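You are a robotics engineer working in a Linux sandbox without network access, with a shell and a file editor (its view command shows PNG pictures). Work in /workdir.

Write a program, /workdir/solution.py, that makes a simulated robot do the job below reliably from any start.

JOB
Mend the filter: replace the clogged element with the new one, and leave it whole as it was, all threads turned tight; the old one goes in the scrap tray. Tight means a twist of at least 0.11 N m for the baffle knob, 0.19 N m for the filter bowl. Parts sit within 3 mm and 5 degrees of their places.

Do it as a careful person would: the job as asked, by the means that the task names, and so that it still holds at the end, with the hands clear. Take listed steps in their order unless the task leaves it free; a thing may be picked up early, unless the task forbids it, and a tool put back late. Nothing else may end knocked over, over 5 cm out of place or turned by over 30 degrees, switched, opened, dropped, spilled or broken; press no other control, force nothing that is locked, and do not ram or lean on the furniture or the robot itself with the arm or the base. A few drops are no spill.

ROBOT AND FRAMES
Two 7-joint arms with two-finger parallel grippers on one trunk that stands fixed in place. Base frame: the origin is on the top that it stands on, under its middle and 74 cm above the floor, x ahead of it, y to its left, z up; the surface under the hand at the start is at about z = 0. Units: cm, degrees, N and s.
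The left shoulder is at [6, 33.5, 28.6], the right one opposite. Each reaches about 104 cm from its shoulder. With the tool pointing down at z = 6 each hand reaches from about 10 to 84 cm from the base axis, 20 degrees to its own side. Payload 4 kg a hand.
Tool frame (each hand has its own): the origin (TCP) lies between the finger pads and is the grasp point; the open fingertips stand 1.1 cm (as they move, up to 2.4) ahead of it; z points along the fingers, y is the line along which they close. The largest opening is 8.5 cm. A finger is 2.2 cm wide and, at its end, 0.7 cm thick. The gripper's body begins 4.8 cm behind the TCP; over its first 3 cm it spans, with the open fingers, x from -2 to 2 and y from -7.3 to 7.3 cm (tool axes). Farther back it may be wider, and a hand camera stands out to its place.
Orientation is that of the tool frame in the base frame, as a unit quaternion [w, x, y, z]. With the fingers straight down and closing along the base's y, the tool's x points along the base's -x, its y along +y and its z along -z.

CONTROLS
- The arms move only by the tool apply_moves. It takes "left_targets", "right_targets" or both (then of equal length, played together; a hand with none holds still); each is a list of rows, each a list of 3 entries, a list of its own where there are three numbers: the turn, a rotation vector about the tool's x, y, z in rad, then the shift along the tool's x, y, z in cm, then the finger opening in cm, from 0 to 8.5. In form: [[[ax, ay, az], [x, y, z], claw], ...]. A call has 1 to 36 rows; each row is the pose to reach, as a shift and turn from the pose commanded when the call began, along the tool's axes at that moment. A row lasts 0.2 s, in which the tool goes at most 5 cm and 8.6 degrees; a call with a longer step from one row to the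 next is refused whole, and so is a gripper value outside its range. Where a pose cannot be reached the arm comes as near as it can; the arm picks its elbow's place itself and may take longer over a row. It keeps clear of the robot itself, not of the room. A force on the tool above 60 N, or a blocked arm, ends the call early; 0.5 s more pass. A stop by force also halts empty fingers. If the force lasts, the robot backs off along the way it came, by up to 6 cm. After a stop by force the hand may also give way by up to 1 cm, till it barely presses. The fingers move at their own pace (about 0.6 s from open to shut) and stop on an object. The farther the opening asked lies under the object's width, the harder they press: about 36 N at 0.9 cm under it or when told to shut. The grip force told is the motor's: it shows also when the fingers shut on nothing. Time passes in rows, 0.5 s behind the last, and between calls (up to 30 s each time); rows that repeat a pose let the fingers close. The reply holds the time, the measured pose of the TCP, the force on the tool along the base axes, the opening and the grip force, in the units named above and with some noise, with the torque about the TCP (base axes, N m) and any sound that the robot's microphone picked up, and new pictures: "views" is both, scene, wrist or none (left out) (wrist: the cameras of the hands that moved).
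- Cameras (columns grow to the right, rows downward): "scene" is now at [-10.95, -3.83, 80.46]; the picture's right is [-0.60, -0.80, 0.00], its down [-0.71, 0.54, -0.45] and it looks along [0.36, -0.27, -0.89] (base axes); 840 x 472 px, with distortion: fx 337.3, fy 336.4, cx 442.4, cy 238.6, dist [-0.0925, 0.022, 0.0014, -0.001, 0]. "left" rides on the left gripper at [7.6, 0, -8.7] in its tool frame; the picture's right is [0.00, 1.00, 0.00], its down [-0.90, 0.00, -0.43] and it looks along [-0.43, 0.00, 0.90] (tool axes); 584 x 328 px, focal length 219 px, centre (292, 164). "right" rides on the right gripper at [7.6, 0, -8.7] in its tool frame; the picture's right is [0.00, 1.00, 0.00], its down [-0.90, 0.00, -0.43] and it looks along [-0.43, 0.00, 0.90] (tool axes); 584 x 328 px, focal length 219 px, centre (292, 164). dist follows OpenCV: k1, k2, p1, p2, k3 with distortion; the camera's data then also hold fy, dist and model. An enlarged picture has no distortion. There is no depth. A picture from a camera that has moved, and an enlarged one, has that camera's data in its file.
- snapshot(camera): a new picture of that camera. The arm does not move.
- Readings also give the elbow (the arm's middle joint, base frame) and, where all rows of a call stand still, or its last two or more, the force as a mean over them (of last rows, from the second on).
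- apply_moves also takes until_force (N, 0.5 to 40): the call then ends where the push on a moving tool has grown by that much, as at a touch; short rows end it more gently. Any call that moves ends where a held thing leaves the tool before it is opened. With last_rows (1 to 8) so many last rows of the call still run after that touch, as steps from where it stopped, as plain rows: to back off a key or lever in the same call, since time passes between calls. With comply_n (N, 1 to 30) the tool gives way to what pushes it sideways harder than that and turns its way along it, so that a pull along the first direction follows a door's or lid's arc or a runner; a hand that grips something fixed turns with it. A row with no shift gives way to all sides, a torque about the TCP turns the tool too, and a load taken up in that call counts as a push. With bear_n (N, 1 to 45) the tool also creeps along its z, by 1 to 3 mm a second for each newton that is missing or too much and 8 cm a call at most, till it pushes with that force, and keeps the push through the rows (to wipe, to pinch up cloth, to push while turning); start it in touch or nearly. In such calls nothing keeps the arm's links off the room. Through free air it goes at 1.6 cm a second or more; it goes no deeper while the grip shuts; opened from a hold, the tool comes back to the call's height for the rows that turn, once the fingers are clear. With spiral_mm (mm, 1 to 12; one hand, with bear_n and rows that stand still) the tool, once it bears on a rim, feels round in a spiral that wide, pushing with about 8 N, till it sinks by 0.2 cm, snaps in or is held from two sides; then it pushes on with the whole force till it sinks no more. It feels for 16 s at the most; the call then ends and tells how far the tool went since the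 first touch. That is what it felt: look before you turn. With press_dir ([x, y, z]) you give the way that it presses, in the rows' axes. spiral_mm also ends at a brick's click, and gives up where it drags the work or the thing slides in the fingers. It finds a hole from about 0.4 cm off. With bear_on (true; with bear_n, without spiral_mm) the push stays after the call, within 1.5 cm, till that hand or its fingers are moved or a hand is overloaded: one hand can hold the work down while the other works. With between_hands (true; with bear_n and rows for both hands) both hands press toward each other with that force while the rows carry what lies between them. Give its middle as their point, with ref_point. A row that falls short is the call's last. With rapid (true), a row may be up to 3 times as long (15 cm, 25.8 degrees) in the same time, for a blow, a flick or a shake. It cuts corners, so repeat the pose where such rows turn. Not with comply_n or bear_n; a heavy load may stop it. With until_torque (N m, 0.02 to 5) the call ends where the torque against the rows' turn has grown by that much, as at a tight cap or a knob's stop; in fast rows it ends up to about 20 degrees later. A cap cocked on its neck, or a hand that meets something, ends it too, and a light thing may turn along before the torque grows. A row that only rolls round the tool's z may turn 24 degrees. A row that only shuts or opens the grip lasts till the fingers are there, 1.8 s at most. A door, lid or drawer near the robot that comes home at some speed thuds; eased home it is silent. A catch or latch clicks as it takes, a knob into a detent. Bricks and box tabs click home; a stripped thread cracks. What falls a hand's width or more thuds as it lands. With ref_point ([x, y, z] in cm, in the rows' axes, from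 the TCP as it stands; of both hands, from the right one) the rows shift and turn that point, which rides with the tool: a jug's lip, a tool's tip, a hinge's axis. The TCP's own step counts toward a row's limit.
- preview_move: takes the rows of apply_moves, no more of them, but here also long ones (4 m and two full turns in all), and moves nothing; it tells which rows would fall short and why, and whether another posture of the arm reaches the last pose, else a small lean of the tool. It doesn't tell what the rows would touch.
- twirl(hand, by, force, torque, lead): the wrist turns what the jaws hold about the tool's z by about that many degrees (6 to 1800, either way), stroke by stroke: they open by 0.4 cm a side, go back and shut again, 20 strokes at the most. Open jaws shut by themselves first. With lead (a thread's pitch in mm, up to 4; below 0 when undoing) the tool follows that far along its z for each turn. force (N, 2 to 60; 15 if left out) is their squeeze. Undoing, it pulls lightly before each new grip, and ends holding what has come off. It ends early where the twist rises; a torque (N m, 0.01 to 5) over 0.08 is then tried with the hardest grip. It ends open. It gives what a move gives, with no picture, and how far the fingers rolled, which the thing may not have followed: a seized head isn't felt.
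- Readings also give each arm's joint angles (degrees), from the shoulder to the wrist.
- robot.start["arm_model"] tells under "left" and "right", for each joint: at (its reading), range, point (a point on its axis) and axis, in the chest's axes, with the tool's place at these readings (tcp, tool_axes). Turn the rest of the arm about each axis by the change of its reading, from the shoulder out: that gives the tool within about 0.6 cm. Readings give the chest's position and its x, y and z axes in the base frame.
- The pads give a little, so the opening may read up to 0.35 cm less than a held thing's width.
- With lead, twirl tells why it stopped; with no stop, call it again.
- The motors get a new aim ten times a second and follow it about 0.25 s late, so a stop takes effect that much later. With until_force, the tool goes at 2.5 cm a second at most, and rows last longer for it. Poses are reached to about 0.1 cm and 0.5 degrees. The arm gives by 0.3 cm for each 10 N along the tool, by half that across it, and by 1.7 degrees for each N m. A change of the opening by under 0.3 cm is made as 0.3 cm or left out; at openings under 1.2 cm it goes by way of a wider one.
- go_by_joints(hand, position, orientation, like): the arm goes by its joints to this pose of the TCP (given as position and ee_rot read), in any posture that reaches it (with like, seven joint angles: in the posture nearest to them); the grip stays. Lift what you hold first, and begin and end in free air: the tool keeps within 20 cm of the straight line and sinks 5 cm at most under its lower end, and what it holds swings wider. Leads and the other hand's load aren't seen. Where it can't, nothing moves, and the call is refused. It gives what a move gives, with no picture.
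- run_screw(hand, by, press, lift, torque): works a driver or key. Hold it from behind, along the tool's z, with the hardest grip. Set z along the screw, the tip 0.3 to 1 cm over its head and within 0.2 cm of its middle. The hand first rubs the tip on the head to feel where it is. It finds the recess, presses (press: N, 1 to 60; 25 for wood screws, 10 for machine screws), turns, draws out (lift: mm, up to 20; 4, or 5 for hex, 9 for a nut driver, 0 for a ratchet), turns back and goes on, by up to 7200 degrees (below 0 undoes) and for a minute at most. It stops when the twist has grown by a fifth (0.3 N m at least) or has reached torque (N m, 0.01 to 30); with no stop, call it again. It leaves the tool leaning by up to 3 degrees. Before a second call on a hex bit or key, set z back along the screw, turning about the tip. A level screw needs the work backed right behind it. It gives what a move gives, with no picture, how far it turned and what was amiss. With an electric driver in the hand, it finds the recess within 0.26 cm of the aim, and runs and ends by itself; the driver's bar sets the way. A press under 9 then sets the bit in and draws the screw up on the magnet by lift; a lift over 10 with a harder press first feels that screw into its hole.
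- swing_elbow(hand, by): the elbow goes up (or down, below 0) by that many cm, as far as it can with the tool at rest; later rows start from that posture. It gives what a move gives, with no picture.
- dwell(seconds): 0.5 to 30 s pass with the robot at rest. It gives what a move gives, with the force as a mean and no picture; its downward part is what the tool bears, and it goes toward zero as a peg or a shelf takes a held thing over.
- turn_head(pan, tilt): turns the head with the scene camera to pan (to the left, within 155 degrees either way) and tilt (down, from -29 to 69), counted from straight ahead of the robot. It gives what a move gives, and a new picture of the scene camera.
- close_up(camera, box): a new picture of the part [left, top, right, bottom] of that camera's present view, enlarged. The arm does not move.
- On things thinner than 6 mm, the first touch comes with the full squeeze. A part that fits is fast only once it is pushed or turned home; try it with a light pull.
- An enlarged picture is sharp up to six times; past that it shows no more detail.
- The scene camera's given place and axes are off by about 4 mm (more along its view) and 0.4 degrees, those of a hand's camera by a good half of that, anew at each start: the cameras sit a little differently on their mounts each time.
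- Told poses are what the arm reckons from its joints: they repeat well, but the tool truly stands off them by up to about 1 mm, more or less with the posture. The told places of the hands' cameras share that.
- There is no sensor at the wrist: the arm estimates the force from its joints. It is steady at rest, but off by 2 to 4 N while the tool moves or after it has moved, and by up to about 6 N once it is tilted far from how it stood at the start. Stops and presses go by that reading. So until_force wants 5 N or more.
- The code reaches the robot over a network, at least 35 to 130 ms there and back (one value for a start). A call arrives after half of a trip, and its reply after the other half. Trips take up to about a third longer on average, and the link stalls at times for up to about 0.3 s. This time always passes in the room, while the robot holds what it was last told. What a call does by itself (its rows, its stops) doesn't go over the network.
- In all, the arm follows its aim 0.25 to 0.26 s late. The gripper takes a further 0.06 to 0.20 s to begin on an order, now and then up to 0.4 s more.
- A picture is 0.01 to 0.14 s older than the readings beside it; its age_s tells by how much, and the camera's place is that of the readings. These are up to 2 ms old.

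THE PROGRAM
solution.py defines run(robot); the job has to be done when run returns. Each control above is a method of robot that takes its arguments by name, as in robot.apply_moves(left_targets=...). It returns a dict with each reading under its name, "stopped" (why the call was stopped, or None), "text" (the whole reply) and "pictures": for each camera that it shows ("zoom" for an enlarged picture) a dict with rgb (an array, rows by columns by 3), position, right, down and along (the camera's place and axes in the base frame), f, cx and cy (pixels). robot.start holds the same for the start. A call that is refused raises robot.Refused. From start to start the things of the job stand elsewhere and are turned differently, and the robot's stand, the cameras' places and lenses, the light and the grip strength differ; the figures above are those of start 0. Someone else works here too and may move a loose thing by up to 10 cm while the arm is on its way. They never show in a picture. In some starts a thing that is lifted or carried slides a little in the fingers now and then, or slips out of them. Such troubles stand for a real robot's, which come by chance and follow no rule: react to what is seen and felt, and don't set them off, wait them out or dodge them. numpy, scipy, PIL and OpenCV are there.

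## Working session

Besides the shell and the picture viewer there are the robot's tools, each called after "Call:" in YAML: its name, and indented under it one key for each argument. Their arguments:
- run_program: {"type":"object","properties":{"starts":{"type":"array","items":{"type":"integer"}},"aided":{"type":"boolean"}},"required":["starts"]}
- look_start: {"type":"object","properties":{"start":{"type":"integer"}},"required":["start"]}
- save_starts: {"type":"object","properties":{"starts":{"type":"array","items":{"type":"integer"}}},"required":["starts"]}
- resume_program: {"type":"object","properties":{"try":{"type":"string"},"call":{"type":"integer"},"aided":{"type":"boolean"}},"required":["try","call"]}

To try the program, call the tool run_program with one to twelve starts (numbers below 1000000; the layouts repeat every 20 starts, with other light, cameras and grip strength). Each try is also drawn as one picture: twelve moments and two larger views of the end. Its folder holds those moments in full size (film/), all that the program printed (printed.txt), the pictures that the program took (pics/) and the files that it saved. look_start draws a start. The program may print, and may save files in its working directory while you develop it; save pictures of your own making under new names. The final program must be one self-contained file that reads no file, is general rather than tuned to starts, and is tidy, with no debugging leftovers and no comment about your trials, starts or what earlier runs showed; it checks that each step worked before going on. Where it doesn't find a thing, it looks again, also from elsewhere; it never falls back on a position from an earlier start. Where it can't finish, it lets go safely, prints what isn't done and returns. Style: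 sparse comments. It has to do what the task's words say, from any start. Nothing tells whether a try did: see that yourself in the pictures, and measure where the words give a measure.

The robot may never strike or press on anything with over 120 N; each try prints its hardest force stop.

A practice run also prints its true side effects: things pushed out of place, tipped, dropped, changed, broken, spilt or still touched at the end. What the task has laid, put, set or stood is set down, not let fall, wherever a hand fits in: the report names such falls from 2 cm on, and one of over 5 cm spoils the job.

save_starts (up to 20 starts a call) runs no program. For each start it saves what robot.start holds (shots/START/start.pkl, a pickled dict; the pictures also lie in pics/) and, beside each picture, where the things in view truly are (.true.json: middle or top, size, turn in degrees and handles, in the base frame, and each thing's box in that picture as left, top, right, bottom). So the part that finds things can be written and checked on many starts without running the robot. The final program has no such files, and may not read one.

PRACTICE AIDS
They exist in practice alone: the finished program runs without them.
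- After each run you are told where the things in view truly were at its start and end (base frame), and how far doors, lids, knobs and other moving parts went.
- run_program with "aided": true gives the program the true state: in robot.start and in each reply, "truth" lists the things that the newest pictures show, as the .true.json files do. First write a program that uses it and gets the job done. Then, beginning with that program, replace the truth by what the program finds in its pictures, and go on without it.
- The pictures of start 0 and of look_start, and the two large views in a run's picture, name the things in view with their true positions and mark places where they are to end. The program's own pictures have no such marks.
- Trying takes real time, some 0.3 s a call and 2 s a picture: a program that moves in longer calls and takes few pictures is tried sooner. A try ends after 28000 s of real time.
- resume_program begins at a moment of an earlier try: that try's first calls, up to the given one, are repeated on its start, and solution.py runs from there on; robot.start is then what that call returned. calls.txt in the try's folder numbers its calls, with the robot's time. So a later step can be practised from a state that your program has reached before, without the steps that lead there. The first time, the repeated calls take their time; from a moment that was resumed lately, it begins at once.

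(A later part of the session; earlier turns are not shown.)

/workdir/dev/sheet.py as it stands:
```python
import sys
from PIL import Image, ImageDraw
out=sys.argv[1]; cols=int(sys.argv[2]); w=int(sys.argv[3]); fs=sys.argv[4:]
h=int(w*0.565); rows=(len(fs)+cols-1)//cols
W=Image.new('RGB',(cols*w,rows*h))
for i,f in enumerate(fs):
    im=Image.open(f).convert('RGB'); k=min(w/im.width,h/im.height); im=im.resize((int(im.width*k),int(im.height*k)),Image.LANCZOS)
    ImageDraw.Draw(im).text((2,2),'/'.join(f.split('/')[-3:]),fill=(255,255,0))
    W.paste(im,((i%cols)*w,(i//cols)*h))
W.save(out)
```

Call:
run_program:
  starts: [18,10]
  aided: true

```text
start 18: the program ran to its end; ended at 10 s after 57 calls; force stops 0; side effects: none; picture: runs/007_start18/film.png
truly, at the start (base frame, cm): new element middle [27.9, 9.4, 1.8], turned 144.0 degrees; baffle knob middle [16.0, -2.0, 10.4], turned -90.0 degrees; filter bowl middle [16.0, -2.0, 9.2], turned -90.0 degrees; bowl guard middle [16.0, -2.0, 8.8], turned -90.0 degrees; scrap tray top [21.0, -21.3, 0.4], turned -101.0 degrees; leaflet middle [47.2, -3.4, 13.3], turned -75.0 degrees; push-in bulb middle [35.5, 33.1, 3.2], turned -90.0 degrees; scrap tray middle [21.0, -21.3, 1.4], turned -101.0 degrees; socket sleeve middle [29.4, 32.8, 1.3], turned -90.0 degrees; push-in bulb middle [35.5, 38.9, 3.2], turned -90.0 degrees
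truly, at the end (base frame, cm): swirl ring middle [16.0, -2.0, 5.3], turned -90.0 degrees; new element middle [27.9, 9.4, 1.8], turned 144.0 degrees; baffle knob middle [16.0, -2.0, 10.4], turned -90.0 degrees; filter bowl middle [16.0, -2.0, 9.2], turned -90.0 degrees; bowl guard middle [16.0, -2.0, 8.8], turned -90.0 degrees; clogged element middle [16.0, -2.0, 7.8], turned -90.0 degrees; scrap tray top [21.0, -21.3, 0.4], turned -101.0 degrees; leaflet middle [47.2, -3.4, 13.3], turned -75.0 degrees; push-in bulb middle [35.5, 33.1, 3.2], turned -90.0 degrees; socket sleeve middle [29.4, 32.8, 1.3], turned -90.0 degrees; push-in bulb middle [35.5, 38.9, 3.2], turned -90.0 degrees; socket sleeve middle [29.1, 38.6, 1.3], turned -90.0 degrees; scrap tray middle [21.0, -21.3, 1.4], turned -101.0 degrees; spacer ring middle [23.2, 39.1, 0.5], turned -90.0 degrees
m and 69.0 degrees; another posture of the arm reaches the last pose)
(26, -28) -225 row 1, 2 (row 1: joint 6, 7 at its end ; short by 37.8 cm and 114.0 degrees; another posture of the arm reaches the last pose)
(22, 25) -90 row 2 (row 2: joint 4 at its end ; short by 9.7 cm and 0.0 degrees; no clear posture reaches the last pose from here; it does with the tool turned by [0.0, 15.0, 0.0] degrees about the base axes)
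(22, 25) -135 row 2 (row 2: joint 4, 7 at its end ; short by 9.8 cm and 0.0 degrees; no clear posture reaches the last pose from here; it does with the tool turned by [11.0, 11.0, 0.0] degrees about the base axes)
(22, 25) -180 row 1, 2 (row 1: joint 6, 7 at its end ; short by 22.1 cm and 69.0 degrees; no clear posture reaches the last pose from here; it does with the tool turned by [0.0, 15.0, 0.0] degrees about the base axes)
(22, 25) -225 row 1, 2 (row 1: joint 6, 7 at its end ; short by 22.3 cm and 114.0 degrees; no clear posture reaches the last pose from here; it does with the tool turned by [0.0, 15.0, 0.0] degrees about the base axes)
(40, -19) -90 row 1, 2 (row 1: joint 6, 7 at its end ; short by 5.5 cm and 3.0 degrees; another posture of the arm reaches the last pose)
(40, -19) -135 row 1, 2 (row 1: joint 6, 7 at its end ; short by 29.3 cm and 24.0 degrees; another posture of the arm reaches the last pose)
(40, -19) -180 row 1, 2 (row 1: joint 6, 7 at its end ; short by 30.2 cm and 69.0 degrees; another posture of the arm reaches the last pose)
(40, -19) -225 row 1, 2 (row 1: joint 6, 7 at its end ; short by 30.2 cm and 114.0 degrees; another posture of the arm reaches the last pose)
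above    t=9.7 p=[31.11  7.69 30.64] yaw=-112.7 z=[ 0.006  0.002 -1.   ] F=[0.5, -0.1, 0.5] T=[0.16, 0.08, 0.15] w=8.51 g=0.0 stop=None
[3.5, 64.8, -124.4, 97.5, 57.1, 117.1, 175.8]
-330 left hand would fall short: row 2, 3, 4, 5, 6 (row 2: joint 6, 7 at its end (1 is at the shoulder); short by 0.1 cm and 22.0 degrees; another posture of the arm reaches the last pose)
-300 left hand would fall short: row 2, 3, 4, 5 (row 2: joint 6, 7 at its end (1 is at the shoulder); short by 0.1 cm and 22.0 degrees; another posture of the arm reaches the last pose)
-270 left hand would fall short: row 2, 3, 4 (row 2: joint 6, 7 at its end (1 is at the shoulder); short by 0.1 cm and 22.0 degrees; another posture of the arm reaches the last pose)
-60 every row is in reach
-30 every row is in reach
0 every row is in reach
30 every row is in reach
60 every row is in reach

start 10: the program ran to its end; ended at 16 s after 57 calls; force stops 0; side effects: none; picture: runs/007_start10/film.png
truly, at the start (base frame, cm): new element middle [8.5, -3.3, 1.8], turned -42.0 degrees; filter bowl middle [21.0, -2.0, 9.2], turned -90.0 degrees; bowl guard middle [21.0, -2.0, 8.8], turned -90.0 degrees; scrap tray top [31.0, -19.4, 0.4], turned -108.0 degrees; leaflet middle [54.1, -3.9, 13.3], turned -95.0 degrees; push-in bulb middle [40.5, 33.1, 3.2], turned -90.0 degrees; scrap tray middle [31.0, -19.4, 1.4], turned -108.0 degrees; socket sleeve middle [34.4, 32.8, 1.3], turned -90.0 degrees; push-in bulb middle [40.5, 38.9, 3.2], turned -90.0 degrees; socket sleeve middle [34.1, 38.6, 1.3], turned -90.0 degrees
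truly, at the end (base frame, cm): new element middle [8.5, -3.3, 1.8], turned -42.0 degrees; baffle knob middle [21.0, -2.0, 10.4], turned -90.0 degrees; filter bowl middle [21.0, -2.0, 9.2], turned -90.0 degrees; bowl guard middle [21.0, -2.0, 8.8], turned -90.0 degrees; scrap tray top [31.0, -19.4, 0.4], turned -108.0 degrees; scrap tray middle [31.0, -19.4, 1.4], turned -108.0 degrees; push-in bulb middle [40.5, 44.7, 3.2], turned -90.0 degrees; push-in bulb middle [40.5, 38.9, 3.2], turned -90.0 degrees; leaflet middle [54.1, -3.9, 13.3], turned -95.0 degrees; push-in bulb middle [40.5, 50.5, 3.2], turned -90.0 degrees; push-in bulb middle [40.5, 33.1, 3.2], turned -90.0 degrees; socket sleeve middle [33.8, 44.4, 1.3], turned -90.0 degrees; socket sleeve middle [34.1, 38.6, 1.3], turned -90.0 degrees; socket sleeve middle [33.5, 50.2, 1.3], turned -90.0 degrees; socket sleeve middle [34.4, 32.8, 1.3], turned -90.0 degrees; spacer ring middle [28.2, 39.1, 0.5], turned -90.0 degrees
o clear posture reaches the last pose from here; it does with the tool turned by [-11.0, -11.0, 0.0] degrees about the base axes)
(8, -12) -180 row 2 (row 2: joint 4 at its end ; short by 4.8 cm and 0.0 degrees; no clear posture reaches the last pose from here; it does with the tool turned by [-11.0, -11.0, 0.0] degrees about the base axes)
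(8, -12) -225 row 2 (row 2: joint 4 at its end ; short by 4.8 cm and 0.0 degrees; no clear posture reaches the last pose from here; it does with the tool turned by [-11.0, -11.0, 0.0] degrees about the base axes)
(8, 14) -90 every row is in reach
(8, 14) -135 every row is in reach
(8, 14) -180 every row is in reach
(8, 14) -225 every row is in reach
(5, 10) -90 every row is in reach
(5, 10) -135 every row is in reach
(5, 10) -180 every row is in reach
(5, 10) -225 every row is in reach
(5, -10) -90 every row is in reach
(5, -10) -135 every row is in reach
(5, -10) -180 every row is in reach
(5, -10) -225 every row is in reach
(26, -28) -90 row 2 (row 2: joint 4 at its end ; short by 5.0 cm and 0.0 degrees; no clear posture reaches the last pose from here; it does with the tool turned by [0.0, 15.0, 0.0] degrees about the base axes)
(26, -28) -135 row 2 (row 2: joint 4 at its end ; short by 5.9 cm and 0.0 degrees; no clear posture reaches the last pose from here; it does with the tool turned by [11.0, 11.0, 0.0] degrees about the base axes)
(26, -28) -180 row 2 (row 2: joint 4 at its end ; short by 5.9 cm and 0.0 degrees; no clear posture reaches the last pose from here; it does with the tool turned by [-15.0, 0.0, 0.0] degrees about the base axes)
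(26, -28) -225 row 2 (row 2: joint 4 at its end ; short by 5.9 cm and 0.0 degrees; no clear posture reaches the last pose from here; it does with the tool turned by [-15.0, 0.0, 0.0] degrees about the base axes)
(22, 25) -90 every row is in reach
(22, 25) -135 every row is in reach
(22, 25) -180 every row is in reach
(22, 25) -225 every row is in reach
(40, -19) -90 every row is in reach
(40, -19) -135 every row is in reach
(40, -19) -180 every row is in reach
(40, -19) -225 every row is in reach
above    t=14.6 p=[20.95 -1.95 21.95] yaw=179.7 z=[-0.004  0.006 -1.   ] F=[0.5, 0.1, 1.1] T=[0.0, 0.06, -0.08] w=8.52 g=0.1 stop=None
[41.8, 12.6, -26.2, 111.2, 6.2, 57.3, -71.1]
-330 every row is in reach
-300 every row is in reach
-270 every row is in reach
-60 every row is in reach
-30 every row is in reach
0 every row is in reach
30 every row is in reach
60 every row is in reach
```

```bash
cd /workdir; for d in $(ls -d runs/* | tail -2); do stat -c '%y %n' $d/solution.py $d/printed.txt $d/film.png; cut -c1-230 $d/printed.txt | grep -v "every row" | sed 's/another posture of the arm/APO/; s/row //g'; done
```

```text
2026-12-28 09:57:50.088791922 +0000 runs/007_start10/solution.py
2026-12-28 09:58:47.099156059 +0000 runs/007_start10/printed.txt
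1970-01-01 00:00:00.000000000 +0000 runs/007_start10/film.png
away     t=5.9 p=[35.94 42.07 38.  ] yaw=0.0 z=[-0.002 -0.006 -1.   ] F=[-0.1, -0.8, 1.8] T=[0.24, -0.15, -0.05] w=8.52 g=0.1 stop=None
ready    t=10.2 p=[29.95 -7.97 29.99] yaw=-149.8 z=[ 0.001 -0.004 -1.   ] F=[1.0, -1.1, -0.6] T=[0.15, 0.21, -0.02] w=8.52 g=0.1 stop=None
[4.0, 11.2, -50.0, 99.8, 9.0, 73.3, -25.9] head pan, tilt: [0.0, 66.1]
(8.5, -3.3) -90 2 (2: the arm would meet the robot's body; short by 3.4 cm and 0.0 degrees; no clear posture reaches the last pose from here)
(8.5, -3.3) -135 2 (2: the arm would meet the robot's body; short by 2.6 cm and 0.0 degrees; no clear posture reaches the last pose from here)
(8.4, 6.9) -225 2 (2: the arm would meet the robot's body; short by 1.5 cm and 0.0 degrees; no clear posture reaches the last pose from here; it does with the tool turned by [-11.0, 11.0, 0.0] degrees about the base axes)
(8, -12) -90 2 (2: joint 4 at its end ; short by 4.7 cm and 0.0 degrees; no clear posture reaches the last pose from here; it does with the tool turned by [0.0, 15.0, 0.0] degrees about the base axes)
(8, -12) -135 2 (2: joint 4 at its end ; short by 4.7 cm and 0.0 degrees; no clear posture reaches the last pose from here; it does with the tool turned by [-11.0, -11.0, 0.0] degrees about the base axes)
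(8, -12) -180 2 (2: joint 4 at its end ; short by 4.8 cm and 0.0 degrees; no clear posture reaches the last pose from here; it does with the tool turned by [-11.0, -11.0, 0.0] degrees about the base axes)
(8, -12) -225 2 (2: joint 4 at its end ; short by 4.8 cm and 0.0 degrees; no clear posture reaches the last pose from here; it does with the tool turned by [-11.0, -11.0, 0.0] degrees about the base axes)
(26, -28) -90 2 (2: joint 4 at its end ; short by 5.0 cm and 0.0 degrees; no clear posture reaches the last pose from here; it does with the tool turned by [0.0, 15.0, 0.0] degrees about the base axes)
(26, -28) -135 2 (2: joint 4 at its end ; short by 5.9 cm and 0.0 degrees; no clear posture reaches the last pose from here; it does with the tool turned by [11.0, 11.0, 0.0] degrees about the base axes)
(26, -28) -180 2 (2: joint 4 at its end ; short by 5.9 cm and 0.0 degrees; no clear posture reaches the last pose from here; it does with the tool turned by [-15.0, 0.0, 0.0] degrees about the base axes)
(26, -28) -225 2 (2: joint 4 at its end ; short by 5.9 cm and 0.0 degrees; no clear posture reaches the last pose from here; it does with the tool turned by [-15.0, 0.0, 0.0] degrees about the base axes)
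above    t=14.6 p=[20.95 -1.95 21.95] yaw=179.7 z=[-0.004  0.006 -1.   ] F=[0.5, 0.1, 1.1] T=[0.0, 0.06, -0.08] w=8.52 g=0.1 stop=None
[41.8, 12.6, -26.2, 111.2, 6.2, 57.3, -71.1]
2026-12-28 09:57:51.177856021 +0000 runs/007_start18/solution.py
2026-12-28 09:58:33.459287863 +0000 runs/007_start18/printed.txt
1970-01-01 00:00:00.000000000 +0000 runs/007_start18/film.png
away     t=3.1 p=[ 35.96 -42.07  37.98] yaw=0.1 z=[-0.002  0.006 -1.   ] F=[-0.1, -0.5, -0.3] T=[0.07, 0.11, 0.02] w=8.51 g=0.0 stop=None
ready    t=7.0 p=[31.71  8.   30.99] yaw=-110.8 z=[-0.003  0.001 -1.   ] F=[1.3, 0.2, 0.0] T=[0.11, 0.24, 0.24] w=8.51 g=0.1 stop=None
[2.6, 64.9, -124.6, 96.4, 57.1, 117.5, 175.4] head pan, tilt: [-0.1, 65.9]
(8.5, -3.3) -90 2 (2: the arm would meet the robot's body; short by 3.6 cm and 0.0 degrees; no clear posture reaches the last pose from here)
(8.5, -3.3) -135 2 (2: the arm would meet the robot's body; short by 2.8 cm and 0.0 degrees; no clear posture reaches the last pose from here)
(8.5, -3.3) -180 1, 2 (1: joint 6, 7 at its end ; short by 22.7 cm and 57.0 degrees; APO reaches the last pose)
(8.5, -3.3) -225 1, 2 (1: joint 6, 7 at its end ; short by 27.6 cm and 113.0 degrees; APO reaches the last pose)
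(8.4, 6.9) -225 1, 2 (1: joint 6, 7 at its end ; short by 25.4 cm and 113.0 degrees; no clear posture reaches the last pose from here; it does with the tool turned by [0.0, 30.0, 0.0] degrees about the base axes)
(12, -1.5) -180 1, 2 (1: joint 6, 7 at its end ; short by 22.5 cm and 65.0 degrees; APO reaches the last pose)
(12, -1.5) -225 1, 2 (1: joint 6, 7 at its end ; short by 24.1 cm and 113.0 degrees; APO reaches the last pose)
(8, -12) -180 1, 2 (1: joint 6, 7 at its end ; short by 27.9 cm and 59.0 degrees; APO reaches the last pose)
(8, -12) -225 1, 2 (1: joint 6, 7 at its end ; short by 31.9 cm and 112.0 degrees; APO reaches the last pose)
(8, 14) -90 2 (2: joint 4 at its end ; short by 7.7 cm and 0.0 degrees; no clear posture reaches the last pose from here; it does with the tool turned by [11.0, 11.0, 0.0] degrees about the base axes)
(8, 14) -135 2 (2: joint 4 at its end ; short by 8.0 cm and 0.0 degrees; no clear posture reaches the last pose from here; it does with the tool turned by [11.0, 11.0, 0.0] degrees about the base axes)
(8, 14) -180 2 (2: joint 4, 7 at its end ; short by 8.1 cm and 0.0 degrees; no clear posture reaches the last pose from here; it does with the tool turned by [15.0, 0.0, 0.0] degrees about the base axes)
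(8, 14) -225 1, 2 (1: joint 6, 7 at its end ; short by 25.9 cm and 112.0 degrees; no clear posture reaches the last pose from here; it does with the tool turned by [11.0, -11.0, 0.0] degrees about the base axes)
(5, 10) -225 1, 2 (1: joint 6, 7 at its end ; short by 28.1 cm and 112.0 degrees; APO reaches the last pose)
(5, -10) -180 1, 2 (1: joint 6, 7 at its end ; short by 22.6 cm and 46.0 degrees; APO reaches the last pose)
(5, -10) -225 1, 2 (1: joint 6, 7 at its end ; short by 33.0 cm and 112.0 degrees; APO reaches the last pose)
(26, -28) -135 1, 2 (1: joint 6, 7 at its end ; short by 32.1 cm and 21.0 degrees; APO reaches the last pose)
(26, -28) -180 1, 2 (1: joint 6, 7 at its end ; short by 37.5 cm and 69.0 degrees; APO reaches the last pose)
(26, -28) -225 1, 2 (1: joint 6, 7 at its end ; short by 37.8 cm and 114.0 degrees; APO reaches the last pose)
(22, 25) -90 2 (2: joint 4 at its end ; short by 9.7 cm and 0.0 degrees; no clear posture reaches the last pose from here; it does with the tool turned by [0.0, 15.0, 0.0] degrees about the base axes)
(22, 25) -135 2 (2: joint 4, 7 at its end ; short by 9.8 cm and 0.0 degrees; no clear posture reaches the last pose from here; it does with the tool turned by [11.0, 11.0, 0.0] degrees about the base axes)
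(22, 25) -180 1, 2 (1: joint 6, 7 at its end ; short by 22.1 cm and 69.0 degrees; no clear posture reaches the last pose from here; it does with the tool turned by [0.0, 15.0, 0.0] degrees about the base axes)
(22, 25) -225 1, 2 (1: joint 6, 7 at its end ; short by 22.3 cm and 114.0 degrees; no clear posture reaches the last pose from here; it does with the tool turned by [0.0, 15.0, 0.0] degrees about the base axes)
(40, -19) -90 1, 2 (1: joint 6, 7 at its end ; short by 5.5 cm and 3.0 degrees; APO reaches the last pose)
(40, -19) -135 1, 2 (1: joint 6, 7 at its end ; short by 29.3 cm and 24.0 degrees; APO reaches the last pose)
(40, -19) -180 1, 2 (1: joint 6, 7 at its end ; short by 30.2 cm and 69.0 degrees; APO reaches the last pose)
(40, -19) -225 1, 2 (1: joint 6, 7 at its end ; short by 30.2 cm and 114.0 degrees; APO reaches the last pose)
above    t=9.7 p=[31.11  7.69 30.64] yaw=-112.7 z=[ 0.006  0.002 -1.   ] F=[0.5, -0.1, 0.5] T=[0.16, 0.08, 0.15] w=8.51 g=0.0 stop=None
[3.5, 64.8, -124.4, 97.5, 57.1, 117.1, 175.8]
-330 left hand would fall short: 2, 3, 4, 5, 6 (2: joint 6, 7 at its end (1 is at the shoulder); short by 0.1 cm and 22.0 degrees; APO reaches the last pose)
-300 left hand would fall short: 2, 3, 4, 5 (2: joint 6, 7 at its end (1 is at the shoulder); short by 0.1 cm and 22.0 degrees; APO reaches the last pose)
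-270 left hand would fall short: 2, 3, 4 (2: joint 6, 7 at its end (1 is at the shoulder); short by 0.1 cm and 22.0 degrees; APO reaches the last pose)
```

```bash
cd /workdir && cat > /tmp/a.py <<'E'
import pickle,numpy as np
for s in range(20):
    st=pickle.load(open(f'shots/{s}/start.pkl','rb'))
    print(s, st['right_joint angles'], st['right_ee_rot'], st['left_joint angles'], st['left_ee_rot'])
print(st['arm_model']['right'])
E
python3 /tmp/a.py; cd runs/007_start10/pics; ls; python3 ../../../dev/sheet.py /tmp/s.png 2 840 *_zoom.png $(ls *_scene.png | tail -1) $(ls *_right.png | sed -n 2p)
```

```text
0 [-34.3, 29.8, -71.8, 81.6, 28.2, 88.4, 144.2] [0.001, 0.001, 1.0, 0.0] [0.3, 14.5, -30.9, 81.0, 7.4, 86.5, 149.1] [0.0, 0.0, 1.0, 0.0]
1 [13.1, 7.8, -25.9, 82.7, 3.5, 90.1, 141.3] [0.001, -0.001, 1.0, 0.0] [23.5, 0.4, -6.1, 93.1, 0.0, 86.6, 150.4] [-0.001, 0.0, 1.0, 0.0]
2 [-1.2, 18.5, -36.6, 86.8, 11.2, 78.5, 143.8] [0.0, 0.0, 1.0, -0.001] [-29.0, 24.1, -76.6, 80.6, 23.4, 93.1, 134.9] [0.001, -0.001, 1.0, -0.001]
3 [121.9, -30.4, 71.8, 92.3, 28.9, 97.0, 131.0] [0.0, 0.001, 1.0, 0.001] [30.2, 14.1, -14.3, 69.9, 3.4, 96.4, 136.3] [0.0, 0.001, 1.0, 0.0]
4 [13.2, 21.6, -25.7, 79.0, 9.3, 81.5, 141.3] [0.0, 0.0, 1.0, 0.0] [-28.9, 24.6, -57.0, 85.1, 20.7, 81.3, 151.1] [0.001, -0.001, 1.0, 0.0]
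5 [109.5, -29.3, 63.9, 94.0, 26.4, 98.9, 135.5] [0.0, 0.0, 1.0, 0.0] [36.3, 30.6, -6.7, 45.0, 3.5, 104.5, 138.8] [0.0, 0.0, 1.0, -0.001]
6 [83.6, -10.5, 48.0, 94.9, 7.8, 92.2, 144.2] [0.0, 0.0, 1.0, 0.0] [17.0, 34.8, -23.5, 56.4, 13.1, 91.1, 143.6] [0.0, 0.0, 1.0, 0.0]
7 [83.9, -13.2, 46.0, 92.8, 9.4, 96.2, 142.4] [0.0, 0.0, 1.0, 0.002] [23.1, 22.5, -15.3, 72.0, 5.8, 86.2, 142.4] [0.0, 0.001, 1.0, 0.0]
8 [-34.3, 30.0, -72.9, 80.1, 28.6, 90.2, 144.0] [0.0, 0.0, 1.0, 0.0] [13.7, 7.2, -24.4, 81.4, 3.0, 92.0, 142.2] [0.0, 0.0, 1.0, 0.0]
9 [27.3, -1.1, -1.1, 89.7, 0.0, 91.5, 151.7] [-0.001, 0.0, 1.0, 0.0] [22.3, 13.6, -21.9, 85.8, 5.2, 81.7, 135.5] [0.0, 0.0, 1.0, 0.001]
10 [-43.7, 29.5, -80.9, 80.9, 29.1, 93.4, 146.0] [0.001, 0.002, 1.0, 0.0] [30.9, 11.8, -9.7, 87.3, 1.9, 81.1, 139.3] [0.0, 0.0, 1.0, -0.001]
11 [124.6, -37.0, 70.1, 100.2, 34.5, 93.3, 123.3] [0.0, 0.001, 1.0, 0.001] [21.5, 13.7, -23.1, 86.1, 5.3, 81.4, 135.2] [-0.001, 0.001, 1.0, 0.0]
12 [-17.9, 17.4, -54.2, 84.4, 14.1, 85.4, 143.8] [0.0, 0.0, 1.0, 0.0] [-5.2, 13.2, -35.0, 82.7, 7.5, 86.6, 150.5] [-0.001, 0.001, 1.0, 0.0]
13 [-43.7, 19.7, -82.7, 85.1, 19.7, 92.2, 142.3] [0.001, 0.0, 1.0, -0.001] [-2.9, 17.7, -39.3, 80.8, 11.1, 85.4, 144.1] [0.0, 0.0, 1.0, 0.0]
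14 [24.9, 15.5, 58.9, 94.1, -13.6, 78.1, -144.1] [0.0, -0.001, 1.0, 0.0] [40.2, 48.6, -0.2, 34.3, 0.1, 97.0, 139.7] [0.0, 0.0, 1.0, 0.0]
15 [-17.9, 17.9, -55.8, 81.7, 14.7, 88.1, 142.9] [0.0, 0.0, 1.0, 0.0] [12.6, 3.5, -20.7, 81.9, 1.3, 94.6, 146.8] [0.001, 0.0, 1.0, -0.001]
16 [-47.0, 28.8, -77.6, 90.9, 28.4, 83.3, 147.4] [0.001, 0.0, 1.0, -0.001] [17.4, 8.9, -22.3, 84.6, 3.3, 87.2, 140.4] [0.0, 0.0, 1.0, 0.0]
17 [-35.6, 29.1, -71.4, 82.8, 27.4, 87.4, 145.3] [0.0, 0.0, 1.0, 0.0] [-17.2, 25.8, -47.9, 80.6, 19.1, 81.8, 149.4] [0.0, 0.0, 1.0, 0.0]
18 [85.1, -15.2, 45.9, 95.8, 10.7, 94.8, 140.8] [-0.001, -0.001, 1.0, 0.002] [24.9, 12.8, -17.9, 86.7, 4.0, 81.2, 136.9] [0.0, 0.0, 1.0, 0.0]
19 [6.9, 20.8, -32.1, 80.2, 11.0, 82.1, 141.2] [0.001, -0.001, 1.0, 0.0] [33.6, -2.8, 6.0, 95.7, 0.3, 87.0, 152.4] [0.0, 0.0, 1.0, 0.0]
{'at': [6.9, 20.75, -32.11, 80.18, 11.02, 82.13, 141.23], 'range': [[-175.0, 175.0], [-126.0, 126.0], [-175.0, 175.0], [2.0, 145.0], [-175.0, 175.0], [-117.0, 117.0], [-175.0, 175.0]], 'point': [[6.0, -33.0, -12.83], [6.06, -33.53, 0.0], [13.54, -33.27, 19.68], [20.56, -31.88, 39.47], [36.27, -18.43, 36.75], [44.44, -11.84, 35.3], [44.44, -11.83, 18.56]], 'axis': [[0.0, 0.0, 1.0], [-0.1202, 0.9928, 0.0], [-0.3518, -0.0426, -0.9351], [-0.5953, 0.7811, 0.1884], [-0.7718, -0.6211, 0.1363], [-0.627, 0.779, -0.001], [-0.0011, 0.0004, 1.0]], 'slides': [False, False, False, False, False, False, False], 'tcp': [44.46, -11.84, 4.35], 'tool_axes': [[-1.0, -0.001, -0.0011], [-0.001, 1.0, -0.0004], [0.0011, -0.0004, -1.0]]}
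000_left.json
000_left.png
000_right.json
000_right.png
000_scene.json
000_scene.png
001_scene.json
001_scene.png
002_zoom.json
002_zoom.png
006_scene.json
006_scene.png
007_right.json
007_right.png
049_right.json
049_right.png
050_zoom.json
050_zoom.png
```

View /tmp/s.png

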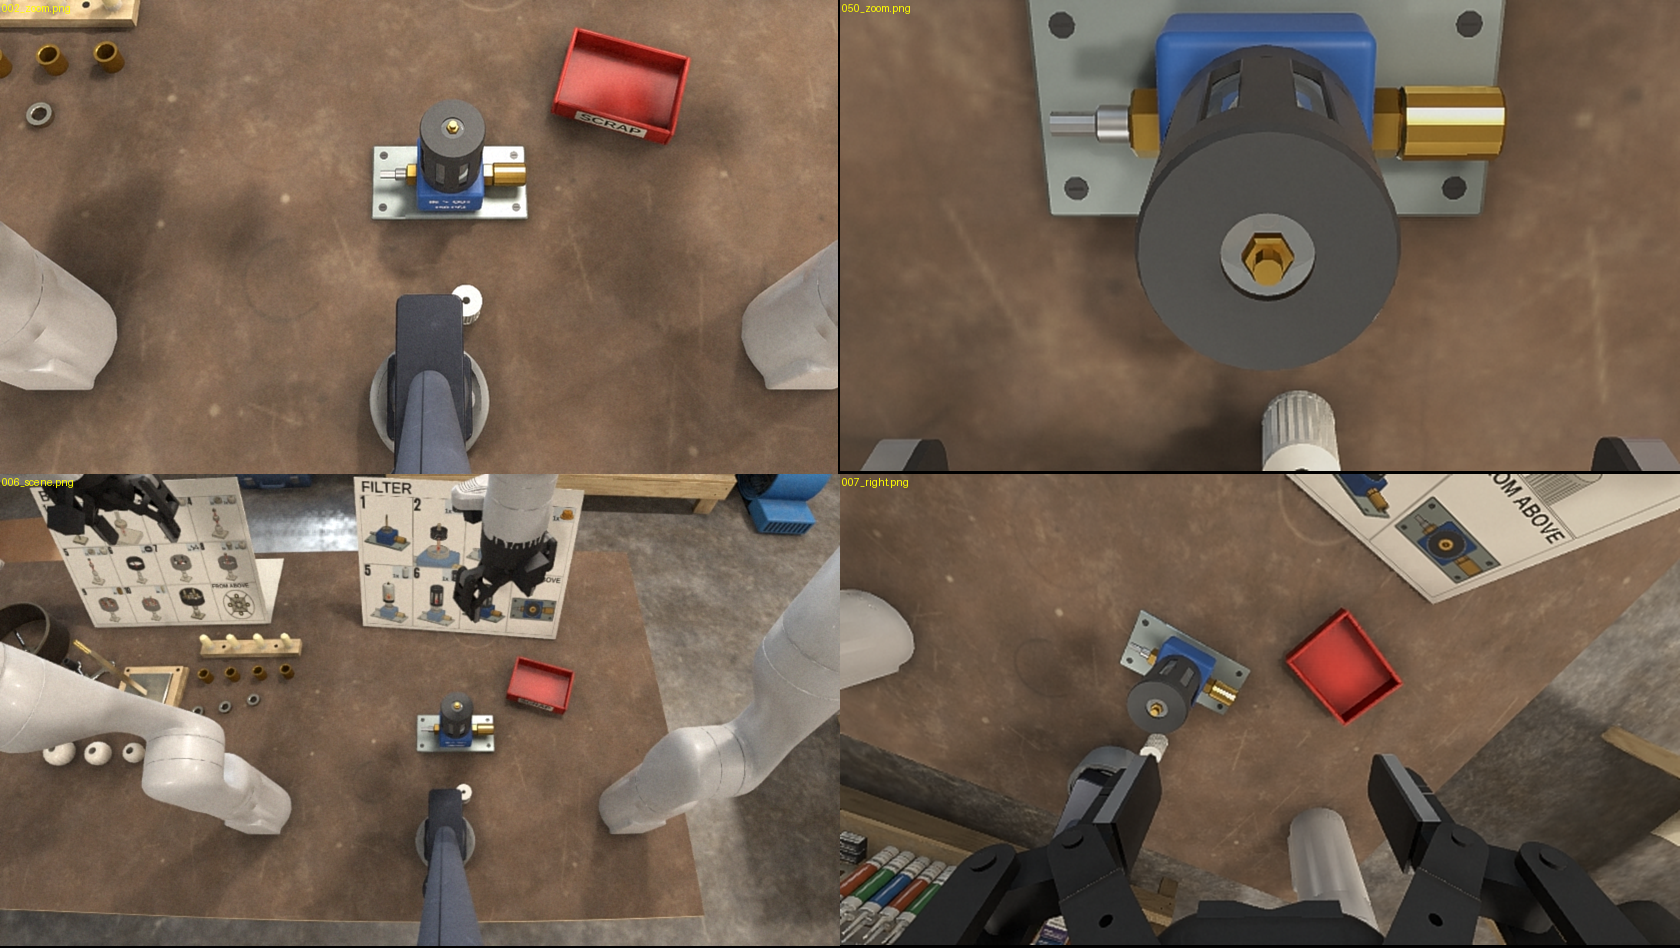

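```bash
cd /workdir && cat > dev/lib1.py <<'E'
import numpy as np, pickle, json
from scipy.spatial.transform import Rotation as Rot
np.set_printoptions(precision=2, suppress=True, linewidth=200)
DOWN = np.diag([-1.0, 1.0, -1.0])
def attitude(yaw, lean=0.0):
    return Rot.from_euler('z', yaw, degrees=True).as_matrix() @ DOWN @ Rot.from_euler('y', lean, degrees=True).as_matrix()
class Arm:
    def __init__(s, robot, hand):
        s.r=robot; s.h=hand; s.side=1 if hand=='left' else -1
        s.last=robot.start; s.truth={}; s.grip=8.5; s.sync(); s.n=0
        for t in robot.start.get('truth',[]): s.truth[t['name']]=t
    def take(s,r):
        if 'left_position' in r: s.last=r
        for t in r.get('truth', []) or []: s.truth[t['name']] = t
        return r
    @property
    def p(s): return np.array(s.last[s.h+'_position'],float)
    @property
    def R(s):
        q=s.last[s.h+'_ee_rot']; return Rot.from_quat([q[1],q[2],q[3],q[0]]).as_matrix()
    @property
    def F(s): return np.array(s.last[s.h+'_wrist_force'])
    @property
    def T(s): return np.array(s.last[s.h+'_wrist_torque'])
    @property
    def w(s): return s.last[s.h+'_gripper_width']
    @property
    def j7(s): return s.last[s.h+'_joint angles'][6]
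    def mid_yaw(s,p):
        az=np.degrees(np.arctan2(p[1]-s.side*33.5,p[0]-6))
        return az+s.side*170
    def angles(s,R):
        yaw=np.degrees(np.arctan2(-R[0,1],R[1,1])); M=attitude(yaw).T@R
        guess=s.mid_yaw(s.p)-s.side*s.j7
        return yaw+360*np.round((guess-yaw)/360), np.degrees(np.arctan2(M[0,2],M[2,2]))
    def sync(s):
        s.cp,s.cR=s.p,s.R; s.yaw,s.lean=s.angles(s.cR)
    def show(s,tag=''):
        r=s.last; y,l=s.angles(s.R)
        ex=[x for x in r['text'].split('\n') if not x.startswith(('left_','right_','time','chest','head pan','right joints','left joints','stopped'))]
        print(f"{tag:8s} t={r['time']:.1f} p={s.p} e={s.p-s.cp} yaw={y:.1f} l={l:.1f} j7={s.j7} F={s.F} Tz={s.T[2]} w={s.w} g={r[s.h+'_finger_force']}", (r['stopped'] or '')[:90], *ex)
    def play(s,poses,views='none',**kw):
        rows=[[Rot.from_matrix(s.cR.T@attitude(y,l)).as_rotvec().tolist(),(s.cR.T@(np.asarray(p,float)-s.cp)).tolist(),float(g)] for p,y,l,g in poses]
        r=s.take(s.r.apply_moves(**{s.h+'_targets':rows},views=views,**kw))
        p,y,l,g=poses[-1]; s.grip=g
        if r['stopped'] or 'bear_n' in kw or 'comply_n' in kw or 'short' in r['text']: s.sync()
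        else: s.cp,s.cR,s.yaw,s.lean=np.array(p,float),attitude(y,l),y,l
        return r
    def line(s,a,b,step=4.5,ang=8.0):
        d=np.linalg.norm(np.subtract(b[0],a[0]))
        if d<1e-6 and abs(b[2]-a[2])<1e-6 and abs(a[2])<1e-6 and ang==8.0: ang=23.5
        n=max(1,int(np.ceil(max(d/step,np.hypot(b[1]-a[1],b[2]-a[2])/ang))))
        return [(np.array(a[0])+(np.subtract(b[0],a[0]))*k/n,a[1]+(b[1]-a[1])*k/n,a[2]+(b[2]-a[2])*k/n,b[3]) for k in range(1,n+1)]
    def go(s,p=None,yaw=None,lean=None,grip=None,step=4.5,ang=8.0,via=(),hold=0,**kw):
        goal=(s.cp if p is None else np.array(p,float),s.yaw if yaw is None else yaw,s.lean if lean is None else lean,s.grip if grip is None else grip)
        a=(s.cp,s.yaw,s.lean,s.grip); poses=[]
        for b in list(via)+[goal]:
            poses+=s.line(a,b,step,ang); a=b
        poses+=[poses[-1]]*hold
        for i in range(0,len(poses),36):
            r=s.play(poses[i:i+36],**kw)
            if r['stopped']: break
        return r
    def keep(s,r,tag):
        s.n+=1
        for c,pic in r['pictures'].items():
            pickle.dump(dict(pic=pic,truth=r.get('truth'),p=s.p,R=s.R,w=s.w,tag=tag,cam=c),open(f'd{s.n:03d}_{tag}.pkl','wb'))
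        return r
    def snap(s,tag,c=None): return s.keep(s.take(s.r.snapshot(camera=c or s.h)),tag)
    def zoom(s,tag,P,half):
        R=s.R; pos=s.p+R@[7.6,0,-8.7]; d=R.T@(np.asarray(P)-pos)
        z=d@[-0.431,0,0.902]; u=292+218.7*d[1]/z; v=164+218.7*(d@[-0.902,0,-0.431])/z; k=218.7*half/z
        return s.keep(s.take(s.r.close_up(camera=s.h,box=[int(max(0,u-k*1.78)),int(max(0,v-k)),int(min(584,u+k*1.78)),int(min(328,v+k))])),tag)
    def tr(s,name):
        t=s.truth.get(name); print('    T',name, t and (t['centre'],t['yaw'],t['tilt'],t['foot_top_z']))
E
cat > dev/e6.py <<'E'
def unscrew(a,xy,z,shut,opn,pitch,name,probe=0):
    mid=a.mid_yaw(xy); y0,y1=mid-150,mid+150
    y0=a.yaw-a.j7-160; y1=min(y0+320,-25 if xy[0]<19 else 999)
    total=0
    for k in range(14):
        P=np.array([*xy,z]); rows=[]
        if k: rows+=[(P,a.yaw,0,shut),(P,a.yaw,0,opn)]
        rows+=a.line((P,a.yaw,0,opn),(P,y0,0,opn))
        rows+=[(P,y0,0,shut)]
        ys=y0
        if k==0 and probe:
            a.play(rows); rows=[]; a.show('grip')
            for i in range(probe):
                ys+=4; a.play([(P,ys,0,shut)]); a.show('probe')
        rows+=a.line((P,ys,0,shut),(P,y1,0,shut))
        z+=pitch*(y1-y0)/360; total+=y1-y0
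        rows+=[(np.array([*xy,z+0.27]),y1,0,shut)]
        a.play(rows); a.show(f'undo{total:.0f}')
        if a.p[2]>z+0.16 or a.last['stopped']: break
    return total,z
def screw(a,xy,shut,opn,pitch,name,total,torque):
    y1=a.yaw-a.j7-160; y0=min(y1+320,-25 if xy[0]<19 else 999)
    z=a.p[2]; done=0
    for k in range(14):
        P=np.array([*xy,z]); rows=[]
        if k:
            rows+=[(a.cp,a.yaw,0,opn),(P,a.yaw,0,opn)]
            rows+=a.line((P,a.yaw,0,opn),(P,y0,0,opn))+[(P,y0,0,shut)]
            a.play(rows); rows=[]
        ys=a.yaw; Q=P-[0,0,0.2]
        fast=done+ys-y1<total-330
        rows+=[(Q,ys,0,shut)]+a.line((Q,ys,0,shut),(Q,y1,0,shut),ang=23.5 if fast else 12)
        a.play(rows,**({} if fast else dict(until_torque=0.1))); done+=ys-a.yaw; a.show(f'do{done:.0f}')
        z=a.p[2]
        if a.last['stopped']:
            a.zoom('seat',[*xy,z-1],4); a.tr(name)
            for i in range(14):
                a.play([(a.cp,a.yaw-3,0,shut)]); a.show('probe')
                if a.T[2]>torque: break
            a.zoom('seat',[*xy,z-1],4); a.tr(name)
            break
def carry(a,xy,z,yaw=None,lean=0,top=24):
    yaw=a.yaw if yaw is None else yaw
    up=(np.array([*a.cp[:2],max(top,a.cp[2])]),a.yaw,a.lean,a.grip)
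    over=(np.array([*xy,top]),yaw,lean,a.grip)
    a.go([*xy,z],yaw,lean,via=[up,over]); a.show('carry')
def setdown(a,z,opn):
    a.go([*a.cp[:2],z-0.8],step=0.25,until_force=5); a.show('set')
    a.go(grip=opn)
def run(robot):
    L=Arm(robot,'left'); a=Arm(robot,'right')
    L.go([36,42,41],L.mid_yaw([36,42])-min(L.j7,140),via=[(np.array([*L.cp[:2],max(L.cp[2],36)]),L.yaw,0,8.5)]); L.show('away')
    a.take(L.last); a.go([min(a.cp[0],38),a.cp[1],42])
    q=Rot.from_matrix(attitude(-150)).as_quat()
    a.take(robot.go_by_joints(hand='right',position=[36,-14,38],orientation=[q[3],q[0],q[1],q[2]],like=[10,10,-30,90,8,80,-20])); a.sync(); a.show('home'); print(a.last['right_joint angles'])
    a.keep(a.take(robot.turn_head(pan=0,tilt=66)),'head')
    a.keep(a.take(robot.close_up(camera='scene',box=[230,140,650,380])),'survey')
    xy=np.array(a.truth['bowl guard']['centre'][:2])
    obs=[(xy,8),(np.array(a.truth['new element']['centre'][:2]),2),(np.array(a.truth['scrap tray'].get('top',a.truth['scrap tray'].get('centre'))[:2]),7),(np.zeros(2),6),(np.array([6,33.]),9)]
    obs+=[(xy+[dx,35],3) for dx in (5,10,15,20)]+[(xy+[26,dy],3) for dy in range(-25,26,5)]
    spots=[]
    for k in range(3):
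        best=max(((min(min(np.hypot(*(np.array([x,y])-c))-r for c,r in obs),9)-0.05*np.hypot(x-xy[0],y-xy[1]),x,y) for x in range(12,40) for y in range(-14,28) if np.hypot(x-6,y+33.5)>30))
        spots.append(np.array(best[1:],float)); obs.append((spots[-1],3))
    print('spots',spots)
    SG,SB,SK=spots
    Y=-150
    for yaw,z in ((-60,17),(-240,17),(Y,22),(Y,16)):
        a.go([*xy,z],yaw); a.show('cal'); a.zoom('cal',[*xy,13],3.6)
    a.go([*xy,10.3],step=2); a.show('at')
    a.go(grip=4.6); a.zoom('guard_on',[*xy,10],5.5)
    a.go([*xy,12.3],step=0.3); a.show('pop'); a.zoom('guard_pop',a.p,5.5); a.tr('bowl guard')
    a.go([*xy,21.5],step=1.2); a.show('lift'); a.zoom('guard_held',a.p,5.5); a.tr('bowl guard')
    carry(a,SG,6.6,top=21.5); a.zoom('guard_held',a.p,5.5); a.tr('bowl guard'); setdown(a,5.7,8.5)
    carry(a,xy,16,top=17); a.zoom('bowl_on',[*xy,12],4); a.go([*xy,10.3],step=2,grip=6.2)
    tb,zb=unscrew(a,xy,10.3,3.8,6.0,0.2,'filter bowl',probe=8)
    a.go([*xy,19],step=1.5); a.zoom('bowl_held',a.p,5.5); a.tr('filter bowl')
    carry(a,SB,6.6,Y,top=19); a.zoom('bowl_held',a.p,5.5); a.tr('filter bowl'); setdown(a,5.7,7.5)
    carry(a,xy,14.5,top=17); a.zoom('knob_on',[*xy,10.5],3); a.go([*xy,12.3],step=2,grip=4)
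    tk,zk=unscrew(a,xy,12.3,1.6,3.7,0.1,'baffle knob',probe=8)
    a.go([*xy,17],step=1.5); a.zoom('knob_held',a.p+[0,0,-2],2.5); a.tr('baffle knob')
    carry(a,SK,3.6,Y,top=17); a.zoom('knob_held',a.p+[0,0,-2],2.5); a.tr('baffle knob'); setdown(a,2.7,4.5)
    carry(a,xy,13.5,top=15); a.zoom('old_on',[*xy,9.6],3); a.go([*xy,9.8],step=2,grip=4.5); a.go(grip=2.5); a.show('old')
    a.go([*xy,16.5],step=1.2); a.show('old up'); a.zoom('old_held',a.p+[0,0,-2],3); a.tr('clogged element')
    tr=np.array(a.truth['scrap tray'].get('top',a.truth['scrap tray'].get('centre'))[:2])
    d=tr-[6,-33.5]; az=np.degrees(np.arctan2(d[1],d[0])); lean=0 if np.hypot(*d)>28 else -25
    ty=az-180 if lean else Y
    carry(a,tr,13,ty,lean,top=17); a.snap('tray'); a.tr('scrap tray'); a.tr('clogged element')
    tr=np.array(a.truth['scrap tray'].get('top',a.truth['scrap tray'].get('centre'))[:2])
    a.go([*(tr+(d/np.hypot(*d)*1.0 if lean else 0)),5.4]); setdown(a,4.0,4.0); a.go([*a.cp[:2],14]); a.snap('intray'); a.tr('clogged element')
    carry(a,xy,14,Y,top=15); a.zoom('stud',[*xy,9],3.5)
    def pick(name,z,opn,shut,yaw,zl,half):
        for k in range(3):
            P=np.array(a.truth[name]['centre'])
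            a.grip=opn
            carry(a,P[:2],zl,yaw,top=17); a.zoom('find_'+name.split()[-1],P,half); a.tr(name)
            if np.hypot(*(np.array(a.truth[name]['centre'])-P)[:2])<1: break
        P=np.array(a.truth[name]['centre'])
        a.go([*P[:2],z],step=2); a.show('at'); a.go(grip=shut); a.show('pick')
    pick('new element',3.8,5,2.5,-180,8,4)
    carry(a,xy,15.2,Y,top=16.5); a.zoom('new_held',a.p+[0,0,-2],3); a.tr('new element')
    c=np.array(a.truth['new element']['centre']); off=(c-a.p); print('off',off)
    a.go([*xy,12.5],step=0.3,until_force=5); a.show('on stud'); a.zoom('new_in',a.p+[0,0,-2],3); a.tr('new element')
    if a.last['stopped']:
        a.play([(a.cp,a.yaw,0,a.grip)]*2,bear_n=8,spiral_mm=3); a.show('spiral')
    a.go([*a.cp[:2],9.3],step=0.5,until_force=8); a.show('seated'); a.go(grip=4.5); a.go([*xy,14]); a.zoom('new_on',[*xy,9.6],3); a.tr('new element')
    y0=min(a.yaw-a.j7+160,-25 if xy[0]<19 else 999)
    pick('baffle knob',2.7,4.5,1.6,Y,7,4)
    carry(a,xy,14.2,y0,top=16); a.zoom('knob_held',a.p+[0,0,-2],2.5); a.tr('baffle knob')
    a.go([*xy,12.3],step=0.2,until_force=5); a.show('on stud'); a.zoom('knob_in',a.p+[0,0,-2],2.5); a.tr('baffle knob')
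    screw(a,xy,1.6,3.7,0.1,'baffle knob',tk-320,0.35)
    a.go(grip=4.5)
    pick('filter bowl',5.7,7.5,3.8,Y,13,5)
    carry(a,xy,18,y0,top=19); a.zoom('bowl_held',a.p,5.5); a.tr('filter bowl')
    a.go([*xy,10.3],step=0.5,until_force=6); a.show('on neck'); a.zoom('bowl_in',a.p,5.5); a.tr('filter bowl')
    screw(a,xy,3.8,6.0,0.2,'filter bowl',tb-320,0.5)
    a.go(grip=7.5)
    pick('bowl guard',5.7,8.5,4.6,Y,13,5)
    carry(a,xy,20.5,Y,top=21); a.zoom('guard_held',a.p,5.5); a.tr('bowl guard')
    a.go([*xy,10.0],step=0.5,until_force=10); a.show('guard on'); a.zoom('guard_in',a.p,5.5); a.tr('bowl guard')
    a.go(grip=8.5); a.go([*xy,17]); a.go(grip=2.8); a.zoom('guard_loose',[*xy,13],3.6); a.tr('bowl guard')
    a.go([*xy,14.5],step=0.3,until_force=8); a.show('touch')
    for k in range(5):
        a.go(a.cp-[0,0,0.3]); a.show('press')
        if 'click' in a.last['text']: break
    a.go([*xy,22]); a.zoom('end',[*xy,13],3.6); a.tr('bowl guard')
E
cat dev/lib1.py dev/e6.py > solution.py
```

```text
(no output)
```

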